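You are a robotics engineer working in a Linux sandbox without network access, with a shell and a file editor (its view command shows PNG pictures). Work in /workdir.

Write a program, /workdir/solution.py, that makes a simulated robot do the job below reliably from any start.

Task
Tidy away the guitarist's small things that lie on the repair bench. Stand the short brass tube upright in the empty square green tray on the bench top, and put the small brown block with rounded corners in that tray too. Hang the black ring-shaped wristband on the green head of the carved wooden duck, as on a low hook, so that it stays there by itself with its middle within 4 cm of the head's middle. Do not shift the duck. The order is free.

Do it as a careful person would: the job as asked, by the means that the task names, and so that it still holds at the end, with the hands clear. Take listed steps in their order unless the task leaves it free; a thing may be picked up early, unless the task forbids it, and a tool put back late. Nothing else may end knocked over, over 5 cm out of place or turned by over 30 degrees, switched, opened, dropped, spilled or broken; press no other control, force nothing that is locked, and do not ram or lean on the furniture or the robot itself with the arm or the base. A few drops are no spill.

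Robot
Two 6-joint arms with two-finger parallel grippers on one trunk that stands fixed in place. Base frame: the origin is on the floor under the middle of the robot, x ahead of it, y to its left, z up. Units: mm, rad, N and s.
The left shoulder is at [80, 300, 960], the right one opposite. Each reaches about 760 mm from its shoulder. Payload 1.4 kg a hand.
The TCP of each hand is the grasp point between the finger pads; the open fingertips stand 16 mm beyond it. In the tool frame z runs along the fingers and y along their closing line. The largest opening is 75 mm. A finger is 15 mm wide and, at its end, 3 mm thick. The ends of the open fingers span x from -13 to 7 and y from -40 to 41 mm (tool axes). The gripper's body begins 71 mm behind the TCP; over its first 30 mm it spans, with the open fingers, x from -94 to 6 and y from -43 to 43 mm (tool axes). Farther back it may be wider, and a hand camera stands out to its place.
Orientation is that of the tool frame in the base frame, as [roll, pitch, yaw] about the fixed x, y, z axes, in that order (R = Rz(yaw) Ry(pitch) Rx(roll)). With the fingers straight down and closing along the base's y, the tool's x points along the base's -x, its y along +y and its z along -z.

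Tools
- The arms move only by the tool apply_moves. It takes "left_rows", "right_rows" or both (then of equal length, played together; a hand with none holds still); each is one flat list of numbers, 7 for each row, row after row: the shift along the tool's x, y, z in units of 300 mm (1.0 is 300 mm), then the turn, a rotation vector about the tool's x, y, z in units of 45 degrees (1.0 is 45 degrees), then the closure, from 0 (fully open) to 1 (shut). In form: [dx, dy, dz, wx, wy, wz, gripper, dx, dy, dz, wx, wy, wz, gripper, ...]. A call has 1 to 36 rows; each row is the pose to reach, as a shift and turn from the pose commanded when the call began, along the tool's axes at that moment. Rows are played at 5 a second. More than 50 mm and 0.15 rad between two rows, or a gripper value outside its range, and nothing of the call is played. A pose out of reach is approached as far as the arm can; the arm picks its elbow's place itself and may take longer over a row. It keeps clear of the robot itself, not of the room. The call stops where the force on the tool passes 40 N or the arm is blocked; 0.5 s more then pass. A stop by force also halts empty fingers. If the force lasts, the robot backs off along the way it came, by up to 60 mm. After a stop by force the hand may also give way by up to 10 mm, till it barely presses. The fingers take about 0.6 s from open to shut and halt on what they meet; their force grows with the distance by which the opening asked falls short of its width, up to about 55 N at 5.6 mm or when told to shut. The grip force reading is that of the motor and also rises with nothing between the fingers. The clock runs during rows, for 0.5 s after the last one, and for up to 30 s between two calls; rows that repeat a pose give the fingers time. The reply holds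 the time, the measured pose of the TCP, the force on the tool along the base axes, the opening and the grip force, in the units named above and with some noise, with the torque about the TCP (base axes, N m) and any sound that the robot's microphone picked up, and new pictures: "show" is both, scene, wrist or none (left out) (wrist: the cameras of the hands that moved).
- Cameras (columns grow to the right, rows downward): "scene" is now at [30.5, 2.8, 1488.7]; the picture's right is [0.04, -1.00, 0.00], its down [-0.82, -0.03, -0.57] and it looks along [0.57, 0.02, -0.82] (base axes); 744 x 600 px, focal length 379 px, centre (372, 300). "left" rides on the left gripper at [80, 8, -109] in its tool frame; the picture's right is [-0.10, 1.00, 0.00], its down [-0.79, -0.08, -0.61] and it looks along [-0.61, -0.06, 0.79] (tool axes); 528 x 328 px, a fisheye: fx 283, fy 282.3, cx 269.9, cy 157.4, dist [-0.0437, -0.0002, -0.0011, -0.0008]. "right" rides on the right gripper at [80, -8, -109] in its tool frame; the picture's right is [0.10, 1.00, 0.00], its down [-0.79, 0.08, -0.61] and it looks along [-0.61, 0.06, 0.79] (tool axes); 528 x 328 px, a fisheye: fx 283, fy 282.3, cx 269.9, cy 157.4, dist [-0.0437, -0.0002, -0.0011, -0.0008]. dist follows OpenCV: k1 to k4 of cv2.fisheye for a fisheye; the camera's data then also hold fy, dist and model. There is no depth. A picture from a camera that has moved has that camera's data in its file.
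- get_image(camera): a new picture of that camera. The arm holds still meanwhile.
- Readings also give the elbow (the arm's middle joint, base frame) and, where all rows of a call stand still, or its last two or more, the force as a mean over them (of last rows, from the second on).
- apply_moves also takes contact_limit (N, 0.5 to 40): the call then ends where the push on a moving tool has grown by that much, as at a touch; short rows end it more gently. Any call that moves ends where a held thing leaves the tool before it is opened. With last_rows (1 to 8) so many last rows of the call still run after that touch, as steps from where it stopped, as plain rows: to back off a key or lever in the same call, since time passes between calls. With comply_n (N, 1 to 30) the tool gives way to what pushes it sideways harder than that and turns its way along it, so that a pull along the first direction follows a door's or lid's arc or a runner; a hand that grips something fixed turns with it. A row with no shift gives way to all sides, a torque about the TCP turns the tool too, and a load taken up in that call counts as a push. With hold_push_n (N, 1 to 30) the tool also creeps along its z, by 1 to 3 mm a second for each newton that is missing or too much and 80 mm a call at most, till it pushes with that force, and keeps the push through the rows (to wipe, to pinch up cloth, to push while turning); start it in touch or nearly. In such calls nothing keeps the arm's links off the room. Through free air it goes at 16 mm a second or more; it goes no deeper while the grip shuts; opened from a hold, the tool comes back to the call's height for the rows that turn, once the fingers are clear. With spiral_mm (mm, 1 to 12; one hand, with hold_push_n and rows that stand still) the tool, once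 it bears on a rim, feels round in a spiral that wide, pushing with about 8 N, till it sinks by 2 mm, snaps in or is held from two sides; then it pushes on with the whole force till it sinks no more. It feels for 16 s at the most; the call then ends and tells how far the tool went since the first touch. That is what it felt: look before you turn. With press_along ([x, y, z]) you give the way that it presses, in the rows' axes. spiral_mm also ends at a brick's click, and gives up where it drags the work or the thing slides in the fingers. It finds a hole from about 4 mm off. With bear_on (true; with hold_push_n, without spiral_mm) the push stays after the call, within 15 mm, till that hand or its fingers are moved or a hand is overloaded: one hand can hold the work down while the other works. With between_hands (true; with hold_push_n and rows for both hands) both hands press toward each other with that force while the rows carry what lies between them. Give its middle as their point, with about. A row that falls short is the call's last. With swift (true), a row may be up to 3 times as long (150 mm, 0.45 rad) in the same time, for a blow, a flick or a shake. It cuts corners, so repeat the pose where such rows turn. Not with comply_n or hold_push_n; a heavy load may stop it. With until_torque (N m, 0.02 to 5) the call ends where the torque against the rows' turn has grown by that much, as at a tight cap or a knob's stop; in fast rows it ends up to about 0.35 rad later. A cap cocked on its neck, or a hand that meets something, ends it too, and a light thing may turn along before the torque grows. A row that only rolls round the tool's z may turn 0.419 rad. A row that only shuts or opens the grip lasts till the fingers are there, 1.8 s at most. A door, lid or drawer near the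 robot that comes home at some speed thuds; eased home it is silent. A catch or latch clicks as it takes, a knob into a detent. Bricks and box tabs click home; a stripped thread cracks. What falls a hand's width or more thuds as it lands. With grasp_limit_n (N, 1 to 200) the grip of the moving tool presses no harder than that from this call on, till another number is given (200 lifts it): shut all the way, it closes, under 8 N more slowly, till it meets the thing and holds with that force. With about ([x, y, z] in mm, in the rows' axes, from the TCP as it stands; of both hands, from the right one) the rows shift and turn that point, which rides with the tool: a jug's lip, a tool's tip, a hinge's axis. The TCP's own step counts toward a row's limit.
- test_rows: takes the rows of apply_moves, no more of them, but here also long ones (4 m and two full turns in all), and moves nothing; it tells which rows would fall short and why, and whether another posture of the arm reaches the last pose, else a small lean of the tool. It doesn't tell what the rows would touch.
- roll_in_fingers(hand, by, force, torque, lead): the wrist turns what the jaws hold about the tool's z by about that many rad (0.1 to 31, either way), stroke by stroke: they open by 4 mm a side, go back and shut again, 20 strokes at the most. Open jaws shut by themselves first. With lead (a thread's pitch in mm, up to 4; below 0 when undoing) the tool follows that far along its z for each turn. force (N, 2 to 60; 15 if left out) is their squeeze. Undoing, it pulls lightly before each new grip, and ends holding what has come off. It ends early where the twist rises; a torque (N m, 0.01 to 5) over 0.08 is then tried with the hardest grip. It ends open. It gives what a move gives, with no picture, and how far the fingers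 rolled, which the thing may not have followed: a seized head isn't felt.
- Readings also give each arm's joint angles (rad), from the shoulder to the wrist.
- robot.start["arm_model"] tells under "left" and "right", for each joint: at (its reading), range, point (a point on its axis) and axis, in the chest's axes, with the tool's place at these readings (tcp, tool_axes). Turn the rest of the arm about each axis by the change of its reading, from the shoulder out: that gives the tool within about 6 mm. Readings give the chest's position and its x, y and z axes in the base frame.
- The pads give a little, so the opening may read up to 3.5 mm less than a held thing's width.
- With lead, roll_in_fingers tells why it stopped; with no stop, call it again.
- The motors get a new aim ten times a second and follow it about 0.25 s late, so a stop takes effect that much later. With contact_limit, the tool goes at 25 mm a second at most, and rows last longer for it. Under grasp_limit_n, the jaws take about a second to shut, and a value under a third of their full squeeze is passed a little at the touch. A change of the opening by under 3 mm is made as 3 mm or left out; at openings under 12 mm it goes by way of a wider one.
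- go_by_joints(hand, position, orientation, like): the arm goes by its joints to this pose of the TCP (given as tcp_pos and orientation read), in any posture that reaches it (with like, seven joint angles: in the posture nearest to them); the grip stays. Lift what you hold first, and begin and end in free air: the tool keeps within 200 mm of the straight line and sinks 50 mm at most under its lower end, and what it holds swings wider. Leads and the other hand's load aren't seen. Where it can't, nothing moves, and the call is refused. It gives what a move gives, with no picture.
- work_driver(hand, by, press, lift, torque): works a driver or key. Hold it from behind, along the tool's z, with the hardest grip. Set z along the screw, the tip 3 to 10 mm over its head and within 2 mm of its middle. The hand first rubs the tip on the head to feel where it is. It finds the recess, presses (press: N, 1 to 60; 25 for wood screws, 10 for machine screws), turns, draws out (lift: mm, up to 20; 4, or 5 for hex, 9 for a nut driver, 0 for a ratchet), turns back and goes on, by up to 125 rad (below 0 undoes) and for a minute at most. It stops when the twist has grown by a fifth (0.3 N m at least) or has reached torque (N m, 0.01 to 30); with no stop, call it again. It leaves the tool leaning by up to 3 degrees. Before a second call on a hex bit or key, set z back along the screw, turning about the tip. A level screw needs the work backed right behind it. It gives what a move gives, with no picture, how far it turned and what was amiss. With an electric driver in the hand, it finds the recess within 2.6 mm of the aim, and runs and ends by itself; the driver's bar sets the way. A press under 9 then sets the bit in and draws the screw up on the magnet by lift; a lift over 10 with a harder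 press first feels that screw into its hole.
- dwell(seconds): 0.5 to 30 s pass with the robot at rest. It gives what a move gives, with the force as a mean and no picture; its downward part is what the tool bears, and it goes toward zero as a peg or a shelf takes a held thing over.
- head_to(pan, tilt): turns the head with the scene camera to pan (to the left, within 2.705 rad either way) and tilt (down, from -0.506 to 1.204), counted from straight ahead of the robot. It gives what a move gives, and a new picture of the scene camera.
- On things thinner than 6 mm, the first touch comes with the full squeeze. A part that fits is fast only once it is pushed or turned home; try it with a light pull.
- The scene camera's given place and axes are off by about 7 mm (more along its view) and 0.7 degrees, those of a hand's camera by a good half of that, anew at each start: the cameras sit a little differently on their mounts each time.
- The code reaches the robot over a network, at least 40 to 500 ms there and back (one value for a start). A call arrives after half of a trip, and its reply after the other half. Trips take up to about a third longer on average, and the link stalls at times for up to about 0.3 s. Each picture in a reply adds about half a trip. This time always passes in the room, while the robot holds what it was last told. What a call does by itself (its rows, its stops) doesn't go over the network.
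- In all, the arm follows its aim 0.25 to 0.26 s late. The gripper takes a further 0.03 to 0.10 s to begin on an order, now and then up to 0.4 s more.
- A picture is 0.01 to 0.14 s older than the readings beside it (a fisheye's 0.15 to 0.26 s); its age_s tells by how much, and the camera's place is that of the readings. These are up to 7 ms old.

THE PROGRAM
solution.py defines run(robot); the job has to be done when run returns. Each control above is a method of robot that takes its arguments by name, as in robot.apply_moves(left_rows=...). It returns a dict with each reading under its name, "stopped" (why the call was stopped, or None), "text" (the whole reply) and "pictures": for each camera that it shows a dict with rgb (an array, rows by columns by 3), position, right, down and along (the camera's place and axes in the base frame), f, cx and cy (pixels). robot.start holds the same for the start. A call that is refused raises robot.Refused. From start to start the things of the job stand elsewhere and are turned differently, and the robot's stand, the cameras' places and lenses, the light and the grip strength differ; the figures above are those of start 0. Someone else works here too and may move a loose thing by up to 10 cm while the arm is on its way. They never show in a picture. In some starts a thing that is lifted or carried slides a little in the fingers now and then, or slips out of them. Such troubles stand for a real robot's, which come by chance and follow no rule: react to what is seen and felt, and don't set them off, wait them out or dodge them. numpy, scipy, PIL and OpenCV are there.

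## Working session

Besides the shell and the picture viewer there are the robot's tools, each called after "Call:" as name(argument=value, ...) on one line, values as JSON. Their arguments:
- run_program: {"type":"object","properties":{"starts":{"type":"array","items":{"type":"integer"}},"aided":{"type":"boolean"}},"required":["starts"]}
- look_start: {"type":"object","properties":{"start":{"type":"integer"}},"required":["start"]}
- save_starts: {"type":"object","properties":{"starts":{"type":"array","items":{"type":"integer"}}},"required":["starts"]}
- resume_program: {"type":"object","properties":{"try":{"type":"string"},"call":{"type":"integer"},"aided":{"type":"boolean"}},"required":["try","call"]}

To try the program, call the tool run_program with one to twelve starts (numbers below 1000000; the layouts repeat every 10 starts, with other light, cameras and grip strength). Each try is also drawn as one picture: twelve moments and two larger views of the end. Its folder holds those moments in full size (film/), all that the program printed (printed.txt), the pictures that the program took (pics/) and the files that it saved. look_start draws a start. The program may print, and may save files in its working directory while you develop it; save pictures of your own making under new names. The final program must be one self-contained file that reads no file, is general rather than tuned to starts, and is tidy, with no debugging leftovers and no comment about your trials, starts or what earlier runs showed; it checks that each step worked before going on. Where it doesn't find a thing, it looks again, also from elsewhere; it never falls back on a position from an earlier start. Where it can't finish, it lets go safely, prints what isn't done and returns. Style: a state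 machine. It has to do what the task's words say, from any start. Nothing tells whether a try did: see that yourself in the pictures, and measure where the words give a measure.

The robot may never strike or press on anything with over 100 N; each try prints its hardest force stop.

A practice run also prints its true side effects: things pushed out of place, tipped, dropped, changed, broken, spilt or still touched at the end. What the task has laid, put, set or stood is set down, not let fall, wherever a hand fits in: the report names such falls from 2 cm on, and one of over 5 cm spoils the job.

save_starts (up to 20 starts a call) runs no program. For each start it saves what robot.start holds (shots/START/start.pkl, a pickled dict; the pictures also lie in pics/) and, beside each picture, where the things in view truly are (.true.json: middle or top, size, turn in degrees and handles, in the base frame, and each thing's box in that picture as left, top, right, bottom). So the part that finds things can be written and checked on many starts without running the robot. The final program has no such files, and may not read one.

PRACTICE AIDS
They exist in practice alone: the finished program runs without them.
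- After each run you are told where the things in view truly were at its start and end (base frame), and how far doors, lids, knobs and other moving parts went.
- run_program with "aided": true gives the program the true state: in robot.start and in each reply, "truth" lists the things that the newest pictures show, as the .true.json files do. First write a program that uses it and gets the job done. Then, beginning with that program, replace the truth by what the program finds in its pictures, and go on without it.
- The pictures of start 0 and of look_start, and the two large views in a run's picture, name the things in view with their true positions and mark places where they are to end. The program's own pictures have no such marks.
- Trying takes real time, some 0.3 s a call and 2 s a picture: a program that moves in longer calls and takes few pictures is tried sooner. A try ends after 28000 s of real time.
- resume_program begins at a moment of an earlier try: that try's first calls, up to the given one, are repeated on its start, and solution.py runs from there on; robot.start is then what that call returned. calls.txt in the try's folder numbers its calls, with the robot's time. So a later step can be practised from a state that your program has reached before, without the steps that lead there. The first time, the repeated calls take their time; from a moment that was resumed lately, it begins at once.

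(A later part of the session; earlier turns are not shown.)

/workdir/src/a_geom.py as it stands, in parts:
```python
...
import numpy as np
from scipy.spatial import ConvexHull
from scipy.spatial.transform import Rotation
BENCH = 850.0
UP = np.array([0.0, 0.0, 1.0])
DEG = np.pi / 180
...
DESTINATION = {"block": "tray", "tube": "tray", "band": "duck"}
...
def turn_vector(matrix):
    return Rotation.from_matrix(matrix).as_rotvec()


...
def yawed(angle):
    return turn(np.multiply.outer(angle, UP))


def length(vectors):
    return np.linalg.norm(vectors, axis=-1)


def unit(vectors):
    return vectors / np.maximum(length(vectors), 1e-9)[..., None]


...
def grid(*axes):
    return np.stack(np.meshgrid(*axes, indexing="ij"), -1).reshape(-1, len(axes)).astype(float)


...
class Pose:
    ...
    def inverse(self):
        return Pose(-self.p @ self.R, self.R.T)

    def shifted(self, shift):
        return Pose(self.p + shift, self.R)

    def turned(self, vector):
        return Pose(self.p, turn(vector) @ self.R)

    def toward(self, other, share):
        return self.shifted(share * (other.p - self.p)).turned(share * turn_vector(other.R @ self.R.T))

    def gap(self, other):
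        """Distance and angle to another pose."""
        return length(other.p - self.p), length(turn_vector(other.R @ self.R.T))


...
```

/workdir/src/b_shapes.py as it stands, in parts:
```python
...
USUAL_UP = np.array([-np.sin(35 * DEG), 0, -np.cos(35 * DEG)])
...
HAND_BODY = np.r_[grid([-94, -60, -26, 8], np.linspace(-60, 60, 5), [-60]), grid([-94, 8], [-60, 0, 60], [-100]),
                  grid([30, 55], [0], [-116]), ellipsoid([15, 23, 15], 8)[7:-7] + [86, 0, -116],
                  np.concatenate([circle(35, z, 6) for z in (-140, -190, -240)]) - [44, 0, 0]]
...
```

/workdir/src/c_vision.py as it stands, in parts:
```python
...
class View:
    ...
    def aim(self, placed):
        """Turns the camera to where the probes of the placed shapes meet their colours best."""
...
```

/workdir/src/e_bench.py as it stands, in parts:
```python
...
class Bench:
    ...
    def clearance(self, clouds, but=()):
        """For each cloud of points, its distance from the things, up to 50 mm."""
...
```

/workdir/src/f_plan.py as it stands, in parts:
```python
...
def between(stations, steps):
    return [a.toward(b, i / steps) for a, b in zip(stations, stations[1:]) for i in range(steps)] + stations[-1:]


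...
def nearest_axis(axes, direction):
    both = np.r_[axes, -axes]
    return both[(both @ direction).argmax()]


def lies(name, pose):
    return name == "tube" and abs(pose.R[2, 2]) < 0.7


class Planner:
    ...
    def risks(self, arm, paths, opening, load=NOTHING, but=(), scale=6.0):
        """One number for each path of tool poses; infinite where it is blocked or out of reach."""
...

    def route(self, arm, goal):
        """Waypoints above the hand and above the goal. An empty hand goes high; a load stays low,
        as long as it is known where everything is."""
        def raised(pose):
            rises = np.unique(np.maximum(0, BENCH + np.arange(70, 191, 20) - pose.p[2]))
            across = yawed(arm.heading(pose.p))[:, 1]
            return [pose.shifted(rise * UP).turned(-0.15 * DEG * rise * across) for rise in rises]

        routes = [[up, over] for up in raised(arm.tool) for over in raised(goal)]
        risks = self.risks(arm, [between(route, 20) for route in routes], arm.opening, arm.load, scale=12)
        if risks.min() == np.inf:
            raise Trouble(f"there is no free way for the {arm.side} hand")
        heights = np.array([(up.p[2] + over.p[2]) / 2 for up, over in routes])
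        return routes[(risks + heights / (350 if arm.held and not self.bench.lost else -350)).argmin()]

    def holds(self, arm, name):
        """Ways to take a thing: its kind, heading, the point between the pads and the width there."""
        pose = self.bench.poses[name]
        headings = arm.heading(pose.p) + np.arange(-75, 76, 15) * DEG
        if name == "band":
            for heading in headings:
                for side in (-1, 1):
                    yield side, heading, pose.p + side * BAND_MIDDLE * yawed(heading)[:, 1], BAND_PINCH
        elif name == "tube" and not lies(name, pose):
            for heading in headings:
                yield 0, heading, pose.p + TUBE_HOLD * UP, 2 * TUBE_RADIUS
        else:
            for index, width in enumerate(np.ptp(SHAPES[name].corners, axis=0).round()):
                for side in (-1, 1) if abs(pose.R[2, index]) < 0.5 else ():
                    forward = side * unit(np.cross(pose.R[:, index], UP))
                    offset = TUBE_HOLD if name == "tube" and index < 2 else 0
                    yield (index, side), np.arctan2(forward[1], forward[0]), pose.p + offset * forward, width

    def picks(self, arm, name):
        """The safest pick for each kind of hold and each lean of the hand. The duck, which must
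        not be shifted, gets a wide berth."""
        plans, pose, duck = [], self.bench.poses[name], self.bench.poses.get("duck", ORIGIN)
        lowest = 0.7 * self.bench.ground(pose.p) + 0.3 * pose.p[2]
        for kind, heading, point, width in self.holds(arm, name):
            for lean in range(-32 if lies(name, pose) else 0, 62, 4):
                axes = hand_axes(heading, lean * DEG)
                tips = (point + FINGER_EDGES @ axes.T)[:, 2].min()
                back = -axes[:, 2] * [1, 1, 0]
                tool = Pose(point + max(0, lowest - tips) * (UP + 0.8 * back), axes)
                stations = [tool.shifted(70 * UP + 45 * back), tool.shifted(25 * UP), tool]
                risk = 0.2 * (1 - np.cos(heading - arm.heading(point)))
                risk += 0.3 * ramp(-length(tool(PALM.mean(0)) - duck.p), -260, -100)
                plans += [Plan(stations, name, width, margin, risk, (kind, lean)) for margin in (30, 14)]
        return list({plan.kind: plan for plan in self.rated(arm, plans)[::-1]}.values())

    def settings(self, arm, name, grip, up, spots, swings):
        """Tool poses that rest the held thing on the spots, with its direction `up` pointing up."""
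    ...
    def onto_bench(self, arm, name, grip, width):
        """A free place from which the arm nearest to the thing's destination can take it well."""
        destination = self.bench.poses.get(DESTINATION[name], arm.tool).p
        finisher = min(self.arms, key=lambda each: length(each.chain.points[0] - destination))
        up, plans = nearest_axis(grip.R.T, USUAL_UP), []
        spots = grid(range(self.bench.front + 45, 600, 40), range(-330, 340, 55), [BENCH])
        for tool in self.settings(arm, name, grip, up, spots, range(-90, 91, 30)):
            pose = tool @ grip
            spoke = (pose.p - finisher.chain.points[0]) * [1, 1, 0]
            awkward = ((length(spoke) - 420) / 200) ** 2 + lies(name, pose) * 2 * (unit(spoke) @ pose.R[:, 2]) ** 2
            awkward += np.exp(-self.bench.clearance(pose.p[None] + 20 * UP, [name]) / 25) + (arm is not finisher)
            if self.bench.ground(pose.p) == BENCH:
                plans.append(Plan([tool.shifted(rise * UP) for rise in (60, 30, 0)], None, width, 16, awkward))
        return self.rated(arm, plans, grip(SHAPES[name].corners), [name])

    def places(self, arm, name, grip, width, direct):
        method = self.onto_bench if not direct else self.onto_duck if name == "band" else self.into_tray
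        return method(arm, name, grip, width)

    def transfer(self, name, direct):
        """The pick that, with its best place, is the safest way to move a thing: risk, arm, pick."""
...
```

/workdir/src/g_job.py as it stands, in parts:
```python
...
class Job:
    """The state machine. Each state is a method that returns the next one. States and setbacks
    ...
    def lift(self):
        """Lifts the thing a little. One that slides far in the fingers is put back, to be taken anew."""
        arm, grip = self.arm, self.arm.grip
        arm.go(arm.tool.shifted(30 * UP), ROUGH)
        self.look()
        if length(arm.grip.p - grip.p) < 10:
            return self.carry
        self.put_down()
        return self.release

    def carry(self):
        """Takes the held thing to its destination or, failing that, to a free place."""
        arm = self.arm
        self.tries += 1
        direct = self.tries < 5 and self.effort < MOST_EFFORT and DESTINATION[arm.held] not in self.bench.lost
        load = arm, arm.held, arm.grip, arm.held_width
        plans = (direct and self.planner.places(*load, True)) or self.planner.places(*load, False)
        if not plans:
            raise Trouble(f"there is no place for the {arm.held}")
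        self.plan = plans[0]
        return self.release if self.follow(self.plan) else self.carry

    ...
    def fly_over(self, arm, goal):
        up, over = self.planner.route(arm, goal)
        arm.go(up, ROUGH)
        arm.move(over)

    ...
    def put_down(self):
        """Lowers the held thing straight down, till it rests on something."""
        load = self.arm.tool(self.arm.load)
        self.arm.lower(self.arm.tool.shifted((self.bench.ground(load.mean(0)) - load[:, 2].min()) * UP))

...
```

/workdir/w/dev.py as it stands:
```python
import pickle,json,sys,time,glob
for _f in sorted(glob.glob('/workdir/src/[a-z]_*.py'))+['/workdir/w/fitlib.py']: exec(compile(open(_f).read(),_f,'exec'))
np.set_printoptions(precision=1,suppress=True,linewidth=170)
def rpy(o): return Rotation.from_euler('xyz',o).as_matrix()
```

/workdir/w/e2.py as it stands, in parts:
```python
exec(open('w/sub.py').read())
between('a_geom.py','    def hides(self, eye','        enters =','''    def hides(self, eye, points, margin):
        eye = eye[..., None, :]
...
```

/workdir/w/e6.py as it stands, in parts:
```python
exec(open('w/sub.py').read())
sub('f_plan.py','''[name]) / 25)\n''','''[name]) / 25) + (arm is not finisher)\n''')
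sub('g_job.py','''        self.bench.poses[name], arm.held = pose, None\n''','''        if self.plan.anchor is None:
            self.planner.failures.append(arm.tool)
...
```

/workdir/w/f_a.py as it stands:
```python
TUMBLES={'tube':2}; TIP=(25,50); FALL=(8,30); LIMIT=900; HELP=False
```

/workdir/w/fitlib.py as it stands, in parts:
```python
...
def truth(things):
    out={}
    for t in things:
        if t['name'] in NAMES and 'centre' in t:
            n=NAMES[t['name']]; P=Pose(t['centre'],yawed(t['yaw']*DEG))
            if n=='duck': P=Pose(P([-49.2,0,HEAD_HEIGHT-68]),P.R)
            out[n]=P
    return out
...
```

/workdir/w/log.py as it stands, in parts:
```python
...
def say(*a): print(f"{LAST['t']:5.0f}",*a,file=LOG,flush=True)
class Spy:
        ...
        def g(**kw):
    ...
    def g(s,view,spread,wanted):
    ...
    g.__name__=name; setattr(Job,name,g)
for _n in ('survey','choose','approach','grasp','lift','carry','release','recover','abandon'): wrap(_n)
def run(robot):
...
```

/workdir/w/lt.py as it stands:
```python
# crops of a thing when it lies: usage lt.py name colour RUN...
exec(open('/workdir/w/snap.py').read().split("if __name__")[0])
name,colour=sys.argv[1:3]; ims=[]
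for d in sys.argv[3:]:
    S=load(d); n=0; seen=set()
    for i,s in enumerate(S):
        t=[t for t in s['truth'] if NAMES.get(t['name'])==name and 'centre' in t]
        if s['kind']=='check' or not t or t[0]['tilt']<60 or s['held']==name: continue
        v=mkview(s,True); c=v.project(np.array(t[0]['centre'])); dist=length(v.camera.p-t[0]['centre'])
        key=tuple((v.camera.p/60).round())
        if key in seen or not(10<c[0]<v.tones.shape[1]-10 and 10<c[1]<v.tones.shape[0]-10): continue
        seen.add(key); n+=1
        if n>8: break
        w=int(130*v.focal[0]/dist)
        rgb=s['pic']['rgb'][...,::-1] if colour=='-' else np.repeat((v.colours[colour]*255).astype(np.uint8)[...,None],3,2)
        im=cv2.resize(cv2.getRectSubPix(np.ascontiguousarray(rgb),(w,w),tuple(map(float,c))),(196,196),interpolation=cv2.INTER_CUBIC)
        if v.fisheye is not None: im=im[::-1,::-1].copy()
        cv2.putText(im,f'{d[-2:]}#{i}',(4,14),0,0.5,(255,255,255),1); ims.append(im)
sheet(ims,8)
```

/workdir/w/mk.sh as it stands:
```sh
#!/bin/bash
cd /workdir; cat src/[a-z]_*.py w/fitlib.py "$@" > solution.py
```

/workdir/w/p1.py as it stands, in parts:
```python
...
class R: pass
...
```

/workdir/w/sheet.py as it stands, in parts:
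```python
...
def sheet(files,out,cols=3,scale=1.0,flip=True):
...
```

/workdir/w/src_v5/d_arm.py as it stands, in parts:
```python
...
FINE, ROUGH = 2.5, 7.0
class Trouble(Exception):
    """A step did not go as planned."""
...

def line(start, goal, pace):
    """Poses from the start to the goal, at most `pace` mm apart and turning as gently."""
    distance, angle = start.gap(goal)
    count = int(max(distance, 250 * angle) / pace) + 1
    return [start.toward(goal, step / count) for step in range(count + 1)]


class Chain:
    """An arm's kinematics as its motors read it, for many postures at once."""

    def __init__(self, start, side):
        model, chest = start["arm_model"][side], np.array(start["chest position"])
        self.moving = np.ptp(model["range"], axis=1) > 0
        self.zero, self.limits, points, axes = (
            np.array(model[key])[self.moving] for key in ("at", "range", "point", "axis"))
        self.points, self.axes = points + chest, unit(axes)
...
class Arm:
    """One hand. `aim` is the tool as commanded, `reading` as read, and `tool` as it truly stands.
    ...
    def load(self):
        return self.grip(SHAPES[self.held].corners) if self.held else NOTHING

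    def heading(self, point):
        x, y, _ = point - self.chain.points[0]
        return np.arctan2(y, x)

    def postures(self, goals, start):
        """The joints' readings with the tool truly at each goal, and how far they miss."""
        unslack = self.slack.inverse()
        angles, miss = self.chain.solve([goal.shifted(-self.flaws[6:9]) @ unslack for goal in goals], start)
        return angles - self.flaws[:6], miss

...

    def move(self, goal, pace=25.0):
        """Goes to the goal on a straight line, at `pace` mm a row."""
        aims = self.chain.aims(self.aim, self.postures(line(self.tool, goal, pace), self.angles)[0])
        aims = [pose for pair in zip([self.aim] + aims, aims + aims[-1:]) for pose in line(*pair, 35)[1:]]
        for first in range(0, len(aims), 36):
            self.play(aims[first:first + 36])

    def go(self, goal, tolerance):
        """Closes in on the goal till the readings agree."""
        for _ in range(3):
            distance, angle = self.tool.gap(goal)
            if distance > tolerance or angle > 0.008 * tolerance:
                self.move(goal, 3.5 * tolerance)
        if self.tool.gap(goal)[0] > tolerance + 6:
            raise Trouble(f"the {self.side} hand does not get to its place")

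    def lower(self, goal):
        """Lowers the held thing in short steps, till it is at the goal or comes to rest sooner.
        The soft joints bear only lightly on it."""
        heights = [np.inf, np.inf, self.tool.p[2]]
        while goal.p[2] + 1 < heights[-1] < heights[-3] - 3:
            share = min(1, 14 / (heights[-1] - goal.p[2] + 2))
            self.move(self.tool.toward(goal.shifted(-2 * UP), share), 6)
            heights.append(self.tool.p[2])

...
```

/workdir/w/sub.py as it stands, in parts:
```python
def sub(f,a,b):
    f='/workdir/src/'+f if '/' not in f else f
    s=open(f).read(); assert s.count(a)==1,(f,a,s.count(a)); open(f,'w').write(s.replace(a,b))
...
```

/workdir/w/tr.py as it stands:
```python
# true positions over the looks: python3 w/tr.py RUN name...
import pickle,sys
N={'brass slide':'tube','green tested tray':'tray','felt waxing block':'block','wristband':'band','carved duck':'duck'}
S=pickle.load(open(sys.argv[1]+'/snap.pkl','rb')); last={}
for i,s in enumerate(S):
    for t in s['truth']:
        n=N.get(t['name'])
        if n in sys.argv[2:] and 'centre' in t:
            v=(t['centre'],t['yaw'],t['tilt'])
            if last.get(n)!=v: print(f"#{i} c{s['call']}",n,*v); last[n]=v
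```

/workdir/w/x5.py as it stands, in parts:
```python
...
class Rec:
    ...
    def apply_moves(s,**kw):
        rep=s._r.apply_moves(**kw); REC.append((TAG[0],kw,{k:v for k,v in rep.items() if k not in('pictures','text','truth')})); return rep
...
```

```bash
cd /workdir; for f in runs/0{19,20,21,22,23,25,26}_*/log.txt; do awk -v f=${f:5:11} '/plan /{n=$3} /GRASP/{t0=$1} /grip /&&!/SAME/{print f,n,$1-t0"s",$0}' $f; done | sed 's/  */ /g; s/\[ /[/g' | awk '{$4="";$5=""; print}' | grep -v " band " | cut -c1-190 | head -50; awk '$1>=24 && $1<=28' runs/026_start46/moves.txt;  awk '$1>=152 && $1<=157' runs/026_start46/moves.txt
```

```text
019_start40 tube 7s   [9. 0.5 6.8] d[0.1 0.5 -0.7] [0.4 -1. -0.8] q0.58/0.7 w22.4 at [655. -64.8 913.5] tilt2 ([656.0, -57.0, 911.0], 0)
019_start40 tube 14s   [9.2 0.1 6.6] d[0.2 -0.4 -0.2] [-0.6 -0.2 0.5] q0.71/0.7 w22.4 at [596.5 -275.1 953.1] tilt1 ([601.0, -264.0, 957.0], 2)
019_start41 tube 5s   [10.6 -0.1 3.9] d[0.1 -0.1 -0.6] [0.5 0.2 -1.3] q0.64/0.7 w22.5 at [515.8 -43.3 905.9] tilt1 ([512.0, -38.0, 905.0], 1)
019_start41 tube 11s   [10.5 -0. 3.9] d[-0.1 0.1 0. ] [-0.4 0.2 -0.2] q0.66/0.7 w22.5 at [651.3 -249.1 962. ] tilt0 ([647.0, -240.0, 962.0], 1)
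019_start42 tube 6s   [9.8 0.1 4.8] d[1.1 0.1 -3.4] [-0.1 -2. 0.5] q0.60/0.7 w22.5 at [660.9 -30. 911.9] tilt2 ([650.0, -29.0, 911.0], 1)
019_start42 tube 13s   [9.9 0.2 4.7] d[0.1 0.2 -0. ] [0.3 0.7 -0.2] q0.63/0.7 w22.5 at [660.2 -245.9 964. ] tilt0 ([649.0, -243.0, 966.0], 1)
019_start43 tube 6s   [11.2 -0.2 5.7] d[0.8 -0.2 -0.7] [-0.3 -1.5 0.3] q0.73/0.7 w22.7 at [651.7 -76.5 912.2] tilt2 ([645.0, -64.0, 911.0], 1)
019_start43 tube 12s   [11.2 -0.1 5.6] d[0. 0. -0.1] [0.2 -0.6 -0.4] q0.62/0.7 w22.7 at [602.1 -159.9 951.8] tilt1 ([597.0, -148.0, 954.0], 3)
019_start44 tube 6s   [5. 0.2 13.3] d[-1.9 0.2 3.4] [-0.1 5.2 -0.3] q0.79/0.6 w23.8 at [572.8 -63.6 912. ] tilt5 ([572.0, -67.0, 913.0], 0)
019_start44 tube 12s   [6.2 0.3 12.9] d[1.1 0.1 -0.4] [0.1 2.9 -0.4] q0.79/0.6 w22.5 at [593.4 -243.9 962.4] tilt2 ([590.0, -242.0, 964.0], 6)
019_start45 tube 8s   [6.6 -0. 11.2] d[0.2 -0. -0.3] [-0.1 -0.2 0.2] q0.78/0.7 w22.7 at [461. -0.5 912.5] tilt0 ([459.0, -5.0, 912.0], 0)
019_start45 tube 16s   [7. 0. 10.3] d[0.5 0.1 -0.9] [-0.2 -0.6 0.2] q0.68/0.7 w22.7 at [543.3 -215.4 953.5] tilt1 ([540.0, -220.0, 954.0], 1)
019_start47 tube 5s   [4.3 -0.1 7.2] d[0.3 -0.1 -0.3] [-0.1 -0.4 0.1] q0.81/0.6 w22.6 at [455.9 -26.8 905.1] tilt1 ([452.0, -27.0, 904.0], 1)
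019_start47 tube 12s   [4.3 -0.2 7.2] d[0.1 -0.1 -0. ] [-0. 0.2 0.1] q0.72/0.7 w22.6 at [542.5 -218.4 954.7] tilt1 ([539.0, -217.0, 954.0], 1)
019_start48 tube 6s   [1. 0.4 13.6] d[-3.1 0.4 5.9] [0.1 7.8 -0.3] q0.80/0.6 w22.7 at [507.2 0.5 901.2] tilt9 ([510.0, 5.0, 903.0], 1)
019_start48 tube 13s   [1. 0.1 16.3] d[0. -0.3 2.7] [-0.3 2. 0.1] q0.72/0.6 w22.7 at [592.9 -145.7 953.3] tilt2 ([591.0, -136.0, 959.0], 9)
020_start40 block 18s   [1. 0.1 3.2] d[1.2 0.1 0.1] [0.1 -0.9 -0.2] q0.75/0.8 w34.3 at [635.5 -274.5 893.2] tilt1 ([638.0, -271.0, 891.0], 3)
020_start44 tube 14s   [5.1 0.1 9.3] d[0.8 0.1 2.5] [-0. 0.4 -0.2] q0.78/0.6 w22.5 at [591.8 -220.6 950.2] tilt1 ([590.0, -218.0, 953.0], 1)
023_start43 block 5s   [3.2 0.7 5.5] d[2.3 0.7 0.8] [0.4 -0.5 0.9] q0.63/0.9 w34.6 at [502.3 -168.5 890.1] tilt0 ([493.0, -159.0, 890.0], 3)
023_start43 block 5s   [3.5 0.1 3.2] d[3.1 0.1 3.3] [-0. -0.2 0.1] q0.81/0.7 w34.6 at [438.9 -248.3 899.7] tilt90 ([440.0, -236.0, 900.0], 94)
025_start35 block 6s   [10.6 0.1 22.3] d[10. 0.1 18.7] [0.3 -0.1 -0.1] q0.61/0.8 w34.2 at [448.7 -128.7 873.1] tilt0 ([453.0, -136.0, 875.0], 17)
026_start44 block 15s   [10.2 0.2 18.4] d[10.2 0.2 13.1] [0.5 0.9 -0.3] q0.49/0.9 w49.2 at [646.7 -224.1 875.2] tilt1 ([650.0, -221.0, 885.0], 9)
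026_start44 block 24s   [11.7 0.5 20.8] d[1.5 0.2 2.4] [0. 3.3 -0.4] q0.57/0.9 w49.2 at [646.6 -222.2 937.6] tilt4 ([650.0, -220.0, 950.0], 12)
026_start44 block 28s   [10.2 -0. 17.8] d[-1.6 -0.5 -3.1] [-0.3 -0.1 -0.1] q0.44/0.9 w49.2 at [646.1 -223.9 895.6] tilt0 ([651.0, -222.0, 899.0], 19)
026_start44 tube 15s   [8.3 0. 14.6] d[1.4 0. -0.4] [-0.3 0.2 0.2] q0.85/0.7 w22.8 at [610.6 -249. 951.4] tilt1 ([610.0, -249.0, 951.0], 178)
24 49 r 3 cmd [ 1.4  0.8 41.6] at [482.0, -36.5, 890.7] F [-0.5, 0.3, -2.0] w 49.4
25 50 r 1 cmd [0. 0. 0.] at [482.0, -36.5, 890.8] F [-0.1, -0.3, -2.8] w 49.4
26 52 r 5 cmd [-13.8  -8.7  72. ] at [481.5, -36.8, 967.2] F [2.7, 2.1, -0.5] w 49.4
27 54 r 12 cmd [  90.6 -239.2  -18.4] at [571.1, -129.9, 966.9] F [2.4, 0.6, 0.2] w 9.1
152 295 r 5 cmd [0. 0. 0.] at [492.9, -192.8, 863.6] F [3.8, 1.0, 4.0] w 22.8
153 296 r 3 cmd [ 4.2  0.9 44.5] at [491.4, -193.7, 888.1] F [0.9, 0.1, -2.0] w 22.8
154 297 r 1 cmd [0. 0. 0.] at [491.5, -193.7, 888.2] F [1.2, 1.0, -2.0] w 22.8
155 298 r 3 cmd [-3.3 -0.6 22.5] at [492.3, -193.6, 917.3] F [2.9, 0.8, -1.0] w 22.8
156 301 r 15 cmd [108.1  92.5  25. ] at [502.6, -91.3, 909.0] F [-0.3, -0.7, 1.2] w 0.0awk: fatal: cannot open file `runs/021_*/log.txt' for reading: No such file or directory
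awk: fatal: cannot open file `runs/022_*/log.txt' for reading: No such file or directory
```

```bash
cd /workdir; python3 w/lt.py tube - runs/026_start44 runs/026_start46 runs/026_start41; python3 -c "
import cv2; i=cv2.imread('/workdir/w/sheet.png'); print(i.shape)"
```

```text
(392, 1568, 3)
```

View /workdir/w/sheet.png

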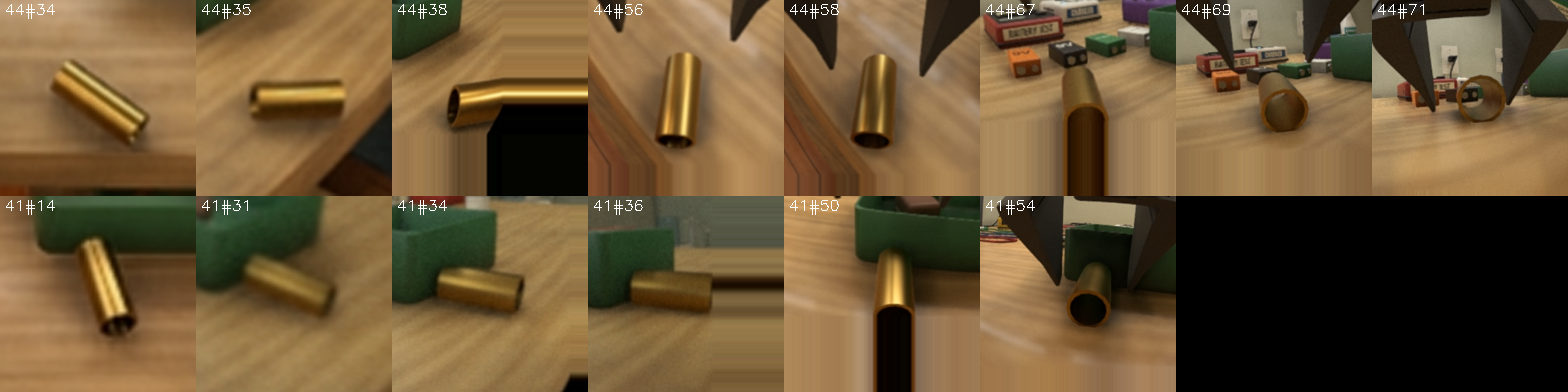

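```bash
cd /workdir; awk '$1>=335 && $1<=412' runs/026_start46/log.txt | grep -v watch | sed 's/  */ /g; s/\[ /[/g' | cut -c1-190 | head -50; tail -5 runs/026_start46/moves.txt; python3 w/tr.py 2>/dev/null | head -0; ls -la runs/026_*/snap.pkl
```

```text
 335 look#85 c170 d[0.1 0. -0. ] 0.2 tray:0.65/0.5 tube:0.90/1.0 tube@[506. -117.2 862.5] 0.1s
 335 GRASP c170
 338 LIFT c171
 341 grip [11.3 0. 2.5] SAME q0.85/0.7 w22.8 at [505.4 -116.5 897.7] tilt90 
 341 look#87 c174 d[-0.4 0.2 -0.2] 0.2 tray:0.83/0.6 block:0.41/0.2 0.1s
 341 CARRY c174
 348 grip [11.3 0. 2.5] SAME q0.73/0.7 w22.8 at [459.7 -330.2 919.3] tilt90 
 348 look#89 c177 d[3.6 -0.5 -3.5] 1.9 tray:0.90/1.0 block:0.70/0.3 0.1s
 351 grip [11.3 0. 2.5] SAME q0.73/0.7 w22.8 at [459.6 -330.6 891.4] tilt90 
 351 look#91 c180 d[0.5 0.6 -0.7] 0.1 tray:0.86/0.8 0.1s
 354 plan tube right None risk 0.19 open 39 at [461.7 -320.7 869.4] lean 24 head 86 1.0s err [-1.3 0.1 -3.1]
 354 RELEASE c182
 359 look#93 c186 d[-0.2 -0.8 2.6] 0.3 tray:0.89/0.9 block:0.76/0.4 tube:0.85/1.0 tube@[458.4 -331.4 862.5] 0.1s
 359 CHOOSE c186
 359 plan tube right tube risk 0.65 open 55 at [457.3 -346.4 870.7] lean -28 head -94 6.8s 
 359 APPROACH c186
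 368 TROUBLE Trouble('there is no free way for the right hand')
 368 RECOVER c187
 369 SURVEY c188
 377 search block 0.20/1.0 [728.1 340.2 867.5] up[0. 1. 0.]
 377 scene#95 c191 tray:0.92/1.0 duck:0.69/0.8 block:0.47/1.0 band:0.77/0.6 tube:0.77/1.0 3.3s
 377 CHOOSE c191
 377 plan tube right tube risk 0.61 open 55 at [459. -317.7 870.8] lean -24 head 86 6.7s 
 377 APPROACH c191
 394 look#96 c194 d[-0.3 -2.1 3.1] 0.4 tray:0.88/0.4 block:0.43/0.6 tube:0.78/1.0 tube@[458.5 -331.7 862.5] 0.1s
 397 look#98 c196 d[1.9 0.8 0.3] 0.3 tray:0.72/0.6 block:0.54/0.7 tube:0.85/1.0 tube@[458.5 -331.7 862.5] 0.1s
 400 look#100 c198 d[-0.1 0.3 -0.2] 0.2 tray:0.66/0.5 block:0.49/0.5 tube:0.84/1.0 tube@[458.7 -331.6 862.5] 0.1s
 402 look#102 c200 d[-0.4 -0.1 0. ] 0.1 tray:0.58/0.4 block:0.65/0.6 tube:0.87/1.0 tube@[459. -331.6 862.5] 0.1s
 402 GRASP c200
 405 LIFT c201
 407 grip [9.6 0. 12.7] SAME q0.71/0.7 w22.8 at [456.8 -331.9 890.5] tilt90 
 407 look#104 c203 d[0.5 0.2 -0.2] 0.1 tray:0.66/0.5 block:0.54/0.5 0.1s
 407 CARRY c203
 407 TROUBLE Trouble('there is no place for the tube')
 407 RECOVER c203
 411 SURVEY c205
 412 search block 0.33/0.6 [724.8 220. 865. ] up[0. 0. 1.]
 412 scene#106 c206 tray:0.85/0.4 duck:0.69/0.8 band:0.76/0.5 3.6s
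 412 CARRY c206
 412 TROUBLE Trouble('there is no place for the tube')
 412 RECOVER c206
242 530 r 4 cmd [ -0.4  -0.2 -16.9] at [467.4, -297.4, 900.1] F [0.0, 1.1, 1.5] w 22.8
243 531 r 4 cmd [ -0.2  -1.  -17.1] at [466.4, -297.7, 882.6] F [-0.3, -0.2, 1.0] w 22.8
244 533 r 4 cmd [  0.3   1.  -17. ] at [467.3, -296.9, 866.2] F [0.9, 0.0, 1.5] w 22.8
245 534 r 5 cmd [0. 0. 0.] at [463.8, -297.7, 866.8] F [2.2, 1.7, 2.5] w 36.9
246 536 r 5 cmd [ 2.3  0.4 89.9] at [468.1, -296.9, 945.0] F [0.5, 0.4, -1.4] w 36.9
-rw-r--r-- 1 agent agent  55964421 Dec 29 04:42 runs/026_start41/snap.pkl
-rw-r--r-- 1 agent agent  94980520 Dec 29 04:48 runs/026_start44/snap.pkl
-rw-r--r-- 1 agent agent 125817131 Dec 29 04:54 runs/026_start46/snap.pkl
```

```bash
cd /workdir; cp -r src w/src_v6; cat > w/e7.py <<'E'
exec(open('w/sub.py').read())
between('f_plan.py','    def route(self','    def holds(','''    def route(self, arm, goal):
        """Waypoints from above the hand to above the goal, turning whichever way the wrist can.
        An empty hand goes high. A load stays low, where a slip does least harm, as long as it is
        known where everything is."""
        def raised(pose, level):
            rise, across = level - pose.p[2], yawed(arm.heading(pose.p))[:, 1]
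            return pose.shifted(rise * UP).turned(-0.15 * DEG * max(0, rise) * across)

        start, low = arm.tool, arm.held and not self.bench.lost
        ends = np.array([start.p[2], goal.p[2]])
        levels = np.unique(np.maximum(np.r_[ends, BENCH + np.arange(70, 191, 12)], ends.min()))
        short = turn_vector(goal.R @ start.R.T)
        for rotation in (short, short - 2 * np.pi * unit(short)):
            shares = np.linspace(0, 1, 2 + int(max(length(goal.p - start.p), 250 * length(rotation)) / 25))
            way = [start.shifted(share * (goal.p - start.p)).turned(share * rotation) for share in shares]
            paths = [[raised(pose, level)] for pose in way for level in levels]
            costs = self.risks(arm, paths, arm.opening, arm.load, scale=9 if low else 12).reshape(len(way), -1)
            costs[[0, -1]] += np.where(levels < ends[:, None], np.inf, 0)
            if (costs.min(1) < np.inf).all():
                choices = cheapest_way(costs + levels / (320 if low else -350), (levels - levels[:, None]) ** 2 / 3e4)
                return [raised(pose, level) for pose, level in zip(way, levels[choices])]
        raise Trouble(f"there is no free way for the {arm.side} hand")

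''')
sub('f_plan.py','def lies(name','''def cheapest_way(costs, changes):
    """One column for each row of costs, with the least sum; `changes` is the cost between columns."""
    total, origins = costs[0], []
    for row in costs[1:]:
        options = total[:, None] + changes
        origins.append(options.argmin(0))
        total = options.min(0) + row
    choices = [total.argmin()]
    for origin in origins[::-1]:
        choices.append(origin[choices[-1]])
    return choices[::-1]


def lies(name''')
between('d_arm.py','    def move(self','        aims = [pose for pair','''    def move(self, goals, pace):
        """Goes through the goals on straight lines, at most `pace` mm a row."""
        aims = self.chain.aims(self.aim, self.postures(path([self.tool] + goals, pace), self.angles)[0])
''')
sub('d_arm.py','''        aims = [pose for pair in zip([self.aim] + aims, aims + aims[-1:]) for pose in line(*pair, 35)[1:]]\n''','''        aims = path([self.aim] + aims + aims[-1:], 35)[1:]\n''')
between('d_arm.py','def line(start','class Chain','''def path(waypoints, pace):
    """Poses along straight lines through the waypoints, at most `pace` mm apart and turning as gently."""
    poses = waypoints[:1]
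    for start, goal in zip(waypoints, waypoints[1:]):
        distance, angle = start.gap(goal)
        count = int(max(distance, 250 * angle) / pace) + 1
        poses += [start.toward(goal, step / count) for step in range(1, count + 1)]
    return poses


''')
sub('d_arm.py','self.move(goal, 3.5 * tolerance)','self.move([goal], 3.5 * tolerance)')
sub('d_arm.py','self.move(self.tool.toward(goal.shifted(-2 * UP), share), 6)','self.move([self.tool.toward(goal.shifted(-2 * UP), share)], 6)')
sub('g_job.py','''        up, over = self.planner.route(arm, goal)
        arm.go(up, ROUGH)
        arm.move(over)''','''        up, *onward = self.planner.route(arm, goal)
        arm.go(up, ROUGH)
        arm.move(onward, 30)''')
sub('f_plan.py','''            for lean in range(-32 if lies(name, pose) else 0, 62, 4):''','''            for lean in [*range(0, 62, 4), *([-32, -36, -40] if lies(name, pose) else [])]:''')
sub('f_plan.py','''        """The safest pick for each kind of hold and each lean of the hand. The duck, which must
        not be shifted, gets a wide berth."""''','''        """The safest pick for each kind of hold and each lean of the hand; leaning back, it can
        stand up a lying tube. The duck, which must not be shifted, gets a wide berth."""''')
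sub('f_plan.py','''        up, plans = nearest_axis(grip.R.T, USUAL_UP), []
        spots = grid(range(self.bench.front + 45, 600, 40), range(-330, 340, 55), [BENCH])
        for tool in self.settings(arm, name, grip, up, spots, range(-90, 91, 30)):
''','''        ups = [up for up in np.r_[grip.R.T, -grip.R.T] if up @ USUAL_UP > 0.25 and abs(up[1]) < 0.5]
        spots, plans = grid(range(self.bench.front + 45, 600, 40), range(-330, 340, 55), [BENCH]), []
        for tool in (tool for up in ups for tool in self.settings(arm, name, grip, up, spots, range(-90, 91, 30))):
''')
E
python3 w/e7.py; grep -n "line(\|\.move(" src/*.py w/tumble.py w/log.py w/p1.py | grep -v outline; cat w/p1.py
```

```text
src/d_arm.py:189:                self.move([goal], 3.5 * tolerance)
src/d_arm.py:199:            self.move([self.tool.toward(goal.shifted(-2 * UP), share)], 6)
src/g_job.py:241:        arm.move(onward, 30)
exec(open('w/dev.py').read())
class R: pass
for s in range(10):
    r=R(); r.start=pickle.load(open(f'shots/{s}/start.pkl','rb')); job=Job(r)
    log=pickle.load(open(f'runs/004_start{s if s>4 else s+10}/log.pkl','rb')); T=truth([l[4] for l in log if l[0]=='head'][0]['truth'])
    job.bench.poses=T; job.bench.lost=set(); job.bench.front=422; line=''
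    for n in DESTINATION:
        t0=time.time(); risk,arm,p=job.planner.transfer(n,True)
        if p is None: line+=f'{n} NONE | '; continue
        t=p.stations[-1]; g=t.inverse()@T[n]; pl=job.planner.places(arm,n,g,p.width,True)[0]; P=pl.stations[-1]@g; L=T[DESTINATION[n]].inverse()@P
        line+=f'{n} {arm.side[0]} {p.risk:.2f}+{pl.risk:.2f} {p.kind} h{np.arctan2(*ahead(t)[1::-1])/DEG:.0f} o{p.opening:.0f}/{pl.opening:.0f} {L.p[:2].round()} t{np.arccos(min(1,L.R[2,2]))/DEG:.0f} {time.time()-t0:.1f}s| '; T[n]=P
    print(s,line)
```

```bash
cd /workdir; cat > w/e8.py <<'E'
exec(open('w/sub.py').read())
between('f_plan.py','        ups = [up for','            pose = tool @ grip','''        up, plans = nearest_axis(grip.R.T, USUAL_UP), []
        spots = grid(range(self.bench.front + 45, 600, 40), range(-330, 340, 55), [BENCH])
        for tool in self.settings(arm, name, grip, up, spots, range(-90, 91, 30)):
''')
between('g_job.py','''        if length(arm.grip.p - grip.p) < 10:''','    def carry(','''        return self.carry if length(arm.grip.p - grip.p) < 10 else self.put_back

    def put_back(self):
        self.put_down()
        return self.release

''')
sub('g_job.py','''        if not plans:
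            raise Trouble(f"there is no place''','''        if not plans and self.tries == 1:
            self.planner.failures.append(self.plan.stations[-1])
            return self.put_back
        if not plans:
            raise Trouble(f"there is no place''')
sub('/workdir/w/log.py',"'lift','carry'","'lift','put_back','carry'")
E
python3 w/e8.py
cat > w/p4.py <<'E'
# offline: routes of the loads in the 10 layouts
exec(open('w/dev.py').read())
class R: pass
for s in [int(a) for a in sys.argv[1:]]:
    r=R(); r.start=pickle.load(open(f'shots/{s}/start.pkl','rb')); job=Job(r)
    log=pickle.load(open(f'runs/004_start{s if s>4 else s+10}/log.pkl','rb')); T=truth([l[4] for l in log if l[0]=='head'][0]['truth'])
    b=job.bench; b.poses=T; b.lost=set(); b.front=422
    for n in (['tube','block','band'] if s==1 else DESTINATION):
        risk,arm,p=job.planner.transfer(n,True)
        if p is None: print(n,'NONE'); continue
        t0=time.time(); w=job.planner.route(arm,p.stations[0]); e=[int(x.p[2]-BENCH) for x in w]
        t=p.stations[-1]; g=t.inverse()@T[n]; pl=job.planner.places(arm,n,g,p.width,True)[0]; del T[n]
        a0=arm.angles; arm.angles=arm.postures([t.shifted(30*UP)],arm.chain.zero)[0][0]; arm.held,arm.grip,arm.opening=n,g,p.width
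        t0=time.time(); w=job.planner.route(arm,pl.stations[0])
        print(s,n,f'{time.time()-t0:.1f}s',' '.join(f'{x(g.p)[0]:.0f}:{x(arm.load)[:,2].min()-BENCH:.0f}' for x in w),'room',min(b.clearance(x(np.r_[arm.load,HAND_BODY])) for x in path(w,5)).round(),'| empty',min(e),max(e))
        T[n]=pl.stations[-1]@g; arm.held=None; arm.angles=a0; arm.opening=75
E
python3 w/p4.py 0 1 2 4 & python3 w/p4.py 5 6 8 9; wait
```

```text
0 block 0.0s 452:30 473:30 493:30 514:71 535:83 555:83 576:83 596:77 617:61 637:78 room 16.0 | empty 190 190
0 tube 0.0s 654:30 647:30 641:30 634:30 627:30 620:40 614:77 608:78 600:64 594:64 587:78 room 8.0 | empty 190 190
0 band 0.1s 580:30 575:29 571:28 566:61 562:98 557:109 552:120 548:145 543:155 538:153 533:151 room 13.0 | empty 190 190
1 tube 0.0s 516:30 528:30 541:30 553:30 566:64 579:77 591:77 604:77 616:40 628:30 641:40 653:78 room 7.0 | empty 190 190
1 block 0.0s 625:30 624:49 624:76 623:84 622:84 621:77 620:97 room 13.0 | empty 190 190
1 band 0.0s 580:30 575:28 570:26 564:25 559:23 554:68 549:79 544:143 539:149 533:147 room 8.0 | empty 190 190
2 block 0.0s 444:30 463:30 483:30 502:30 521:30 541:76 560:84 579:84 599:85 618:85 637:85 room 12.0 | empty 190 190
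2 tube 0.0s 654:30 654:30 654:30 654:30 654:40 654:77 654:78 654:78 653:78 653:78 room 9.0 | empty 190 190
2 band 0.0s 580:30 575:28 570:26 564:25 559:23 554:68 549:79 544:143 539:149 533:147 room 8.0 | empty 190 190
4 block 0.0s 454:30 474:30 493:30 513:30 533:77 552:84 572:84 592:85 611:85 631:85 650:85 room 9.0 | empty 190 190
4 tube 0.0s 572:30 576:30 579:40 584:77 587:77 590:78 594:78 597:78 room 19.0 | empty 190 190
4 band 0.0s 580:30 575:28 570:26 564:25 559:23 554:68 549:79 544:143 539:149 533:147 room 8.0 | empty 190 190
5 block 0.0s 426:30 436:30 446:30 457:48 467:75 477:82 487:82 498:82 508:83 518:83 528:83 538:83 547:77 557:30 567:30 577:30 587:78 room 13.0 | empty 190 190
5 tube 0.0s 459:40 467:40 475:30 482:30 490:30 498:40 506:77 514:78 522:78 529:78 537:78 room 17.0 | empty 190 190
5 band 0.0s 530:30 525:28 520:26 516:24 511:22 506:66 501:88 497:149 492:146 486:144 room 12.0 | empty 190 190
6 block 0.0s 476:30 492:49 508:83 524:83 540:83 556:84 571:77 587:84 603:84 619:85 634:85 650:85 room 8.0 | empty 190 190
6 tube 0.0s 547:30 554:30 561:40 569:77 576:87 583:87 590:87 597:88 room 16.0 | empty 190 190
6 band 0.0s 580:30 575:28 570:26 564:25 559:23 554:68 549:79 544:143 539:149 533:147 room 8.0 | empty 190 190
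8 block 0.0s 483:30 495:48 507:82 519:94 531:94 543:94 555:83 566:72 578:84 590:84 602:84 614:84 625:85 637:85 room 17.0 | empty 190 190
8 tube 0.0s 514:30 523:30 532:30 541:40 551:77 560:77 569:78 578:78 587:78 room 19.0 | empty 190 190
8 band 0.0s 580:30 576:28 571:26 566:25 562:23 557:68 553:91 549:140 545:150 540:148 535:146 room 22.0 | empty 190 190
9 block 0.0s 458:30 480:30 503:30 526:72 548:84 570:84 593:84 615:85 637:85 room 10.0 | empty 190 190
9 tube 0.0s 516:30 530:30 543:30 557:30 571:40 585:77 599:77 612:78 626:64 639:64 653:78 room 12.0 | empty 190 190
9 band 0.0s 580:30 575:28 570:26 564:25 559:23 554:68 549:79 544:143 539:149 533:147 room 8.0 | empty 190 190
```

```bash
cd /workdir; cat > w/e9.py <<'E'
exec(open('w/sub.py').read())
between('f_plan.py','        short = turn_vector','        raise Trouble(f"there is no free way','''        rises = levels - levels[:, None]
        short = turn_vector(goal.R @ start.R.T)
        for rotation in (short, short - 2 * np.pi * unit(short)):
            shares = np.linspace(0, 1, 2 + int(max(length(goal.p - start.p), 250 * length(rotation)) / 20))
            way = [start.shifted(share * (goal.p - start.p)).turned(share * rotation) for share in shares]
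            paths = [[raised(pose, level)] for pose in way for level in levels]
            risks = self.risks(arm, paths, arm.opening, arm.load, scale=9 if low else 12).reshape(len(way), -1)
            costs = maximum_filter1d(risks, 3, axis=0) + levels / (300 if low else -350)
            costs[[0, -1]] += np.where(levels < ends[:, None], np.inf, 0)
            if (costs.min(1) < np.inf).all():
                choices = cheapest_way(costs, rises ** 2 / 3e4 + np.maximum(0, -rises) / 40)
                return [raised(pose, level) for pose, level in zip(way, levels[choices])]
''')
sub('a_geom.py','from scipy.spatial import','from scipy.ndimage import maximum_filter1d\nfrom scipy.spatial import')
E
python3 w/e9.py; python3 w/p4.py 0 1 2 4 & python3 w/p4.py 5 6 8 9; wait
```

```text
0 block 0.0s 452:30 469:30 486:30 503:76 520:82 537:83 554:83 570:83 587:84 604:84 620:84 637:85 room 24.0 | empty 190 190
0 tube 0.0s 654:30 649:30 644:30 639:30 633:30 628:40 624:77 619:77 613:77 608:78 603:78 598:78 592:78 587:78 room 23.0 | empty 190 190
0 band 0.1s 580:30 576:29 572:64 569:101 565:113 561:111 557:122 554:147 550:158 546:156 541:154 537:153 533:151 room 30.0 | empty 190 190
1 tube 0.0s 516:30 527:30 537:30 548:30 558:52 570:77 580:77 590:77 601:77 611:78 622:78 632:78 643:78 653:78 room 22.0 | empty 190 190
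1 block 0.0s 625:48 625:75 624:83 623:83 623:84 622:84 621:96 620:97 room 25.0 | empty 190 190
1 band 0.0s 580:30 576:29 572:27 568:26 564:25 561:70 557:81 553:80 550:145 546:152 542:150 538:149 533:147 room 26.0 | empty 190 190
2 block 0.0s 444:30 460:30 476:30 492:30 508:30 525:76 541:84 557:84 573:84 589:84 605:85 621:85 637:85 room 20.0 | empty 190 190
2 tube 0.0s 654:30 654:30 654:30 654:30 654:40 654:77 654:77 654:77 654:78 654:78 653:78 653:78 653:78 room 25.0 | empty 190 190
2 band 0.0s 580:30 576:29 572:27 568:26 564:25 561:70 557:81 553:80 550:145 546:152 542:150 538:149 533:147 room 26.0 | empty 190 190
4 block 0.0s 454:30 470:30 487:30 503:72 520:77 536:84 552:84 569:84 585:84 601:85 618:85 634:85 650:85 room 26.0 | empty 190 190
4 tube 0.0s 572:30 575:30 578:40 581:77 584:77 587:77 589:78 592:78 594:78 597:78 room 23.0 | empty 190 190
4 band 0.0s 580:30 576:29 572:27 568:26 564:25 561:70 557:81 553:80 550:145 546:152 542:150 538:149 533:147 room 26.0 | empty 190 190
5 block 0.0s 426:30 434:30 442:30 450:30 459:70 467:75 475:82 483:82 491:82 500:82 508:83 516:83 524:83 532:83 540:83 548:84 555:84 563:84 571:84 579:84 587:84 room 20.0 | empty 190 190
5 tube 0.0s 459:40 466:40 472:40 478:40 485:40 491:40 499:77 505:77 511:78 518:78 524:78 531:78 537:78 room 26.0 | empty 190 190
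5 band 0.0s 530:30 526:28 523:27 519:25 516:24 512:68 508:79 504:90 502:142 498:149 494:148 490:146 486:144 room 27.0 | empty 190 190
6 block 0.0s 477:82 490:83 503:83 517:83 530:83 544:84 557:84 570:84 584:84 597:84 610:85 624:85 637:85 650:85 room 25.0 | empty 190 190
6 tube 0.0s 547:30 553:30 558:40 565:77 570:77 575:77 581:78 586:78 592:78 597:78 room 25.0 | empty 190 190
6 band 0.0s 580:30 576:29 572:27 568:26 564:25 561:70 557:81 553:80 550:145 546:152 542:150 538:149 533:147 room 26.0 | empty 190 190
8 block 0.0s 483:48 493:82 503:82 512:82 522:82 532:83 541:83 551:83 560:83 570:83 580:84 589:84 599:84 608:84 618:84 628:85 637:85 room 22.0 | empty 190 190
8 tube 0.0s 514:30 521:30 529:30 536:40 544:77 551:77 558:77 566:78 573:78 580:78 587:78 room 27.0 | empty 190 190
8 band 0.1s 580:30 576:29 572:27 569:26 565:24 561:70 557:80 554:91 551:144 547:152 543:150 539:148 535:146 room 27.0 | empty 190 190
9 block 0.0s 458:30 476:30 494:30 512:76 530:84 548:84 566:84 584:84 602:85 619:85 637:85 room 20.0 | empty 190 190
9 tube 0.0s 516:30 527:30 537:30 548:30 558:40 570:77 580:77 590:77 601:77 611:78 622:78 632:78 643:78 653:78 room 27.0 | empty 190 190
9 band 0.0s 580:30 576:29 572:27 568:26 564:25 561:70 557:81 553:80 550:145 546:152 542:150 538:149 533:147 room 26.0 | empty 190 190
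```

```bash
cd /workdir; cat > w/e10.py <<'E'
exec(open('w/sub.py').read())
sub('f_plan.py','''scale=9 if low else 12).reshape(len(way), -1)''','''scale=berth).reshape(len(way), -1)''')
sub('f_plan.py','''        start, low = arm.tool, arm.held and not self.bench.lost\n''','''        start, low = arm.tool, arm.held and not self.bench.lost\n        berth = 9 if DESTINATION.get(arm.held) == "tray" else 14\n''')
E
python3 w/e10.py; python3 w/p4.py 0 5 | grep band
cat > w/force.py <<'E'
# forced slips (dev): FORCE = {name: path length in mm from the grasp}
_play=Arm.play; FS={'way':0,'done':set()}; _rng=np.random.default_rng(int(time.time()))
FORCE={n:_rng.uniform(*r) for n,r in FORCE.items()}
def play(s,aims,**o):
    if not s.held: FS['way']=0
    elif s.held in FORCE and s.held not in FS['done']:
        ways=FS['way']+np.cumsum(length(np.diff([s.aim.p]+[a.p for a in aims],axis=0))); FS['way']=ways[-1]
        if ways[-1]>FORCE[s.held]:
            FS['done'].add(s.held); k=int(np.argmax(ways>FORCE[s.held]))+1
            _play(s,aims[:k]); say('FORCED DROP',s.held,s.tool(s.grip.p))
            s.robot.apply_moves(**{s.side+'_rows':[0,0,0,0,0,0,1-(s.opening+10)/75]*4}); s.robot.apply_moves(**{s.side+'_rows':[0,0,0,0,0,0,1]*8})
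            aims=[s.aim]
    return _play(s,aims,**o)
Arm.play=play
E
echo "FORCE={'block':(90,230),'tube':(70,200)}; LIMIT=900" > w/f_a.py; w/mk.sh w/f_a.py w/log.py w/force.py
```

```text
0 band 0.0s 580:30 576:29 573:77 569:101 565:113 561:124 557:122 554:147 550:171 546:169 542:167 538:166 534:164 room 31.0 | empty 190 190
5 band 0.0s 530:30 526:28 523:27 519:25 516:24 512:68 508:91 506:140 503:164 499:162 495:160 491:159 487:157 room 35.0 | empty 190 190
```

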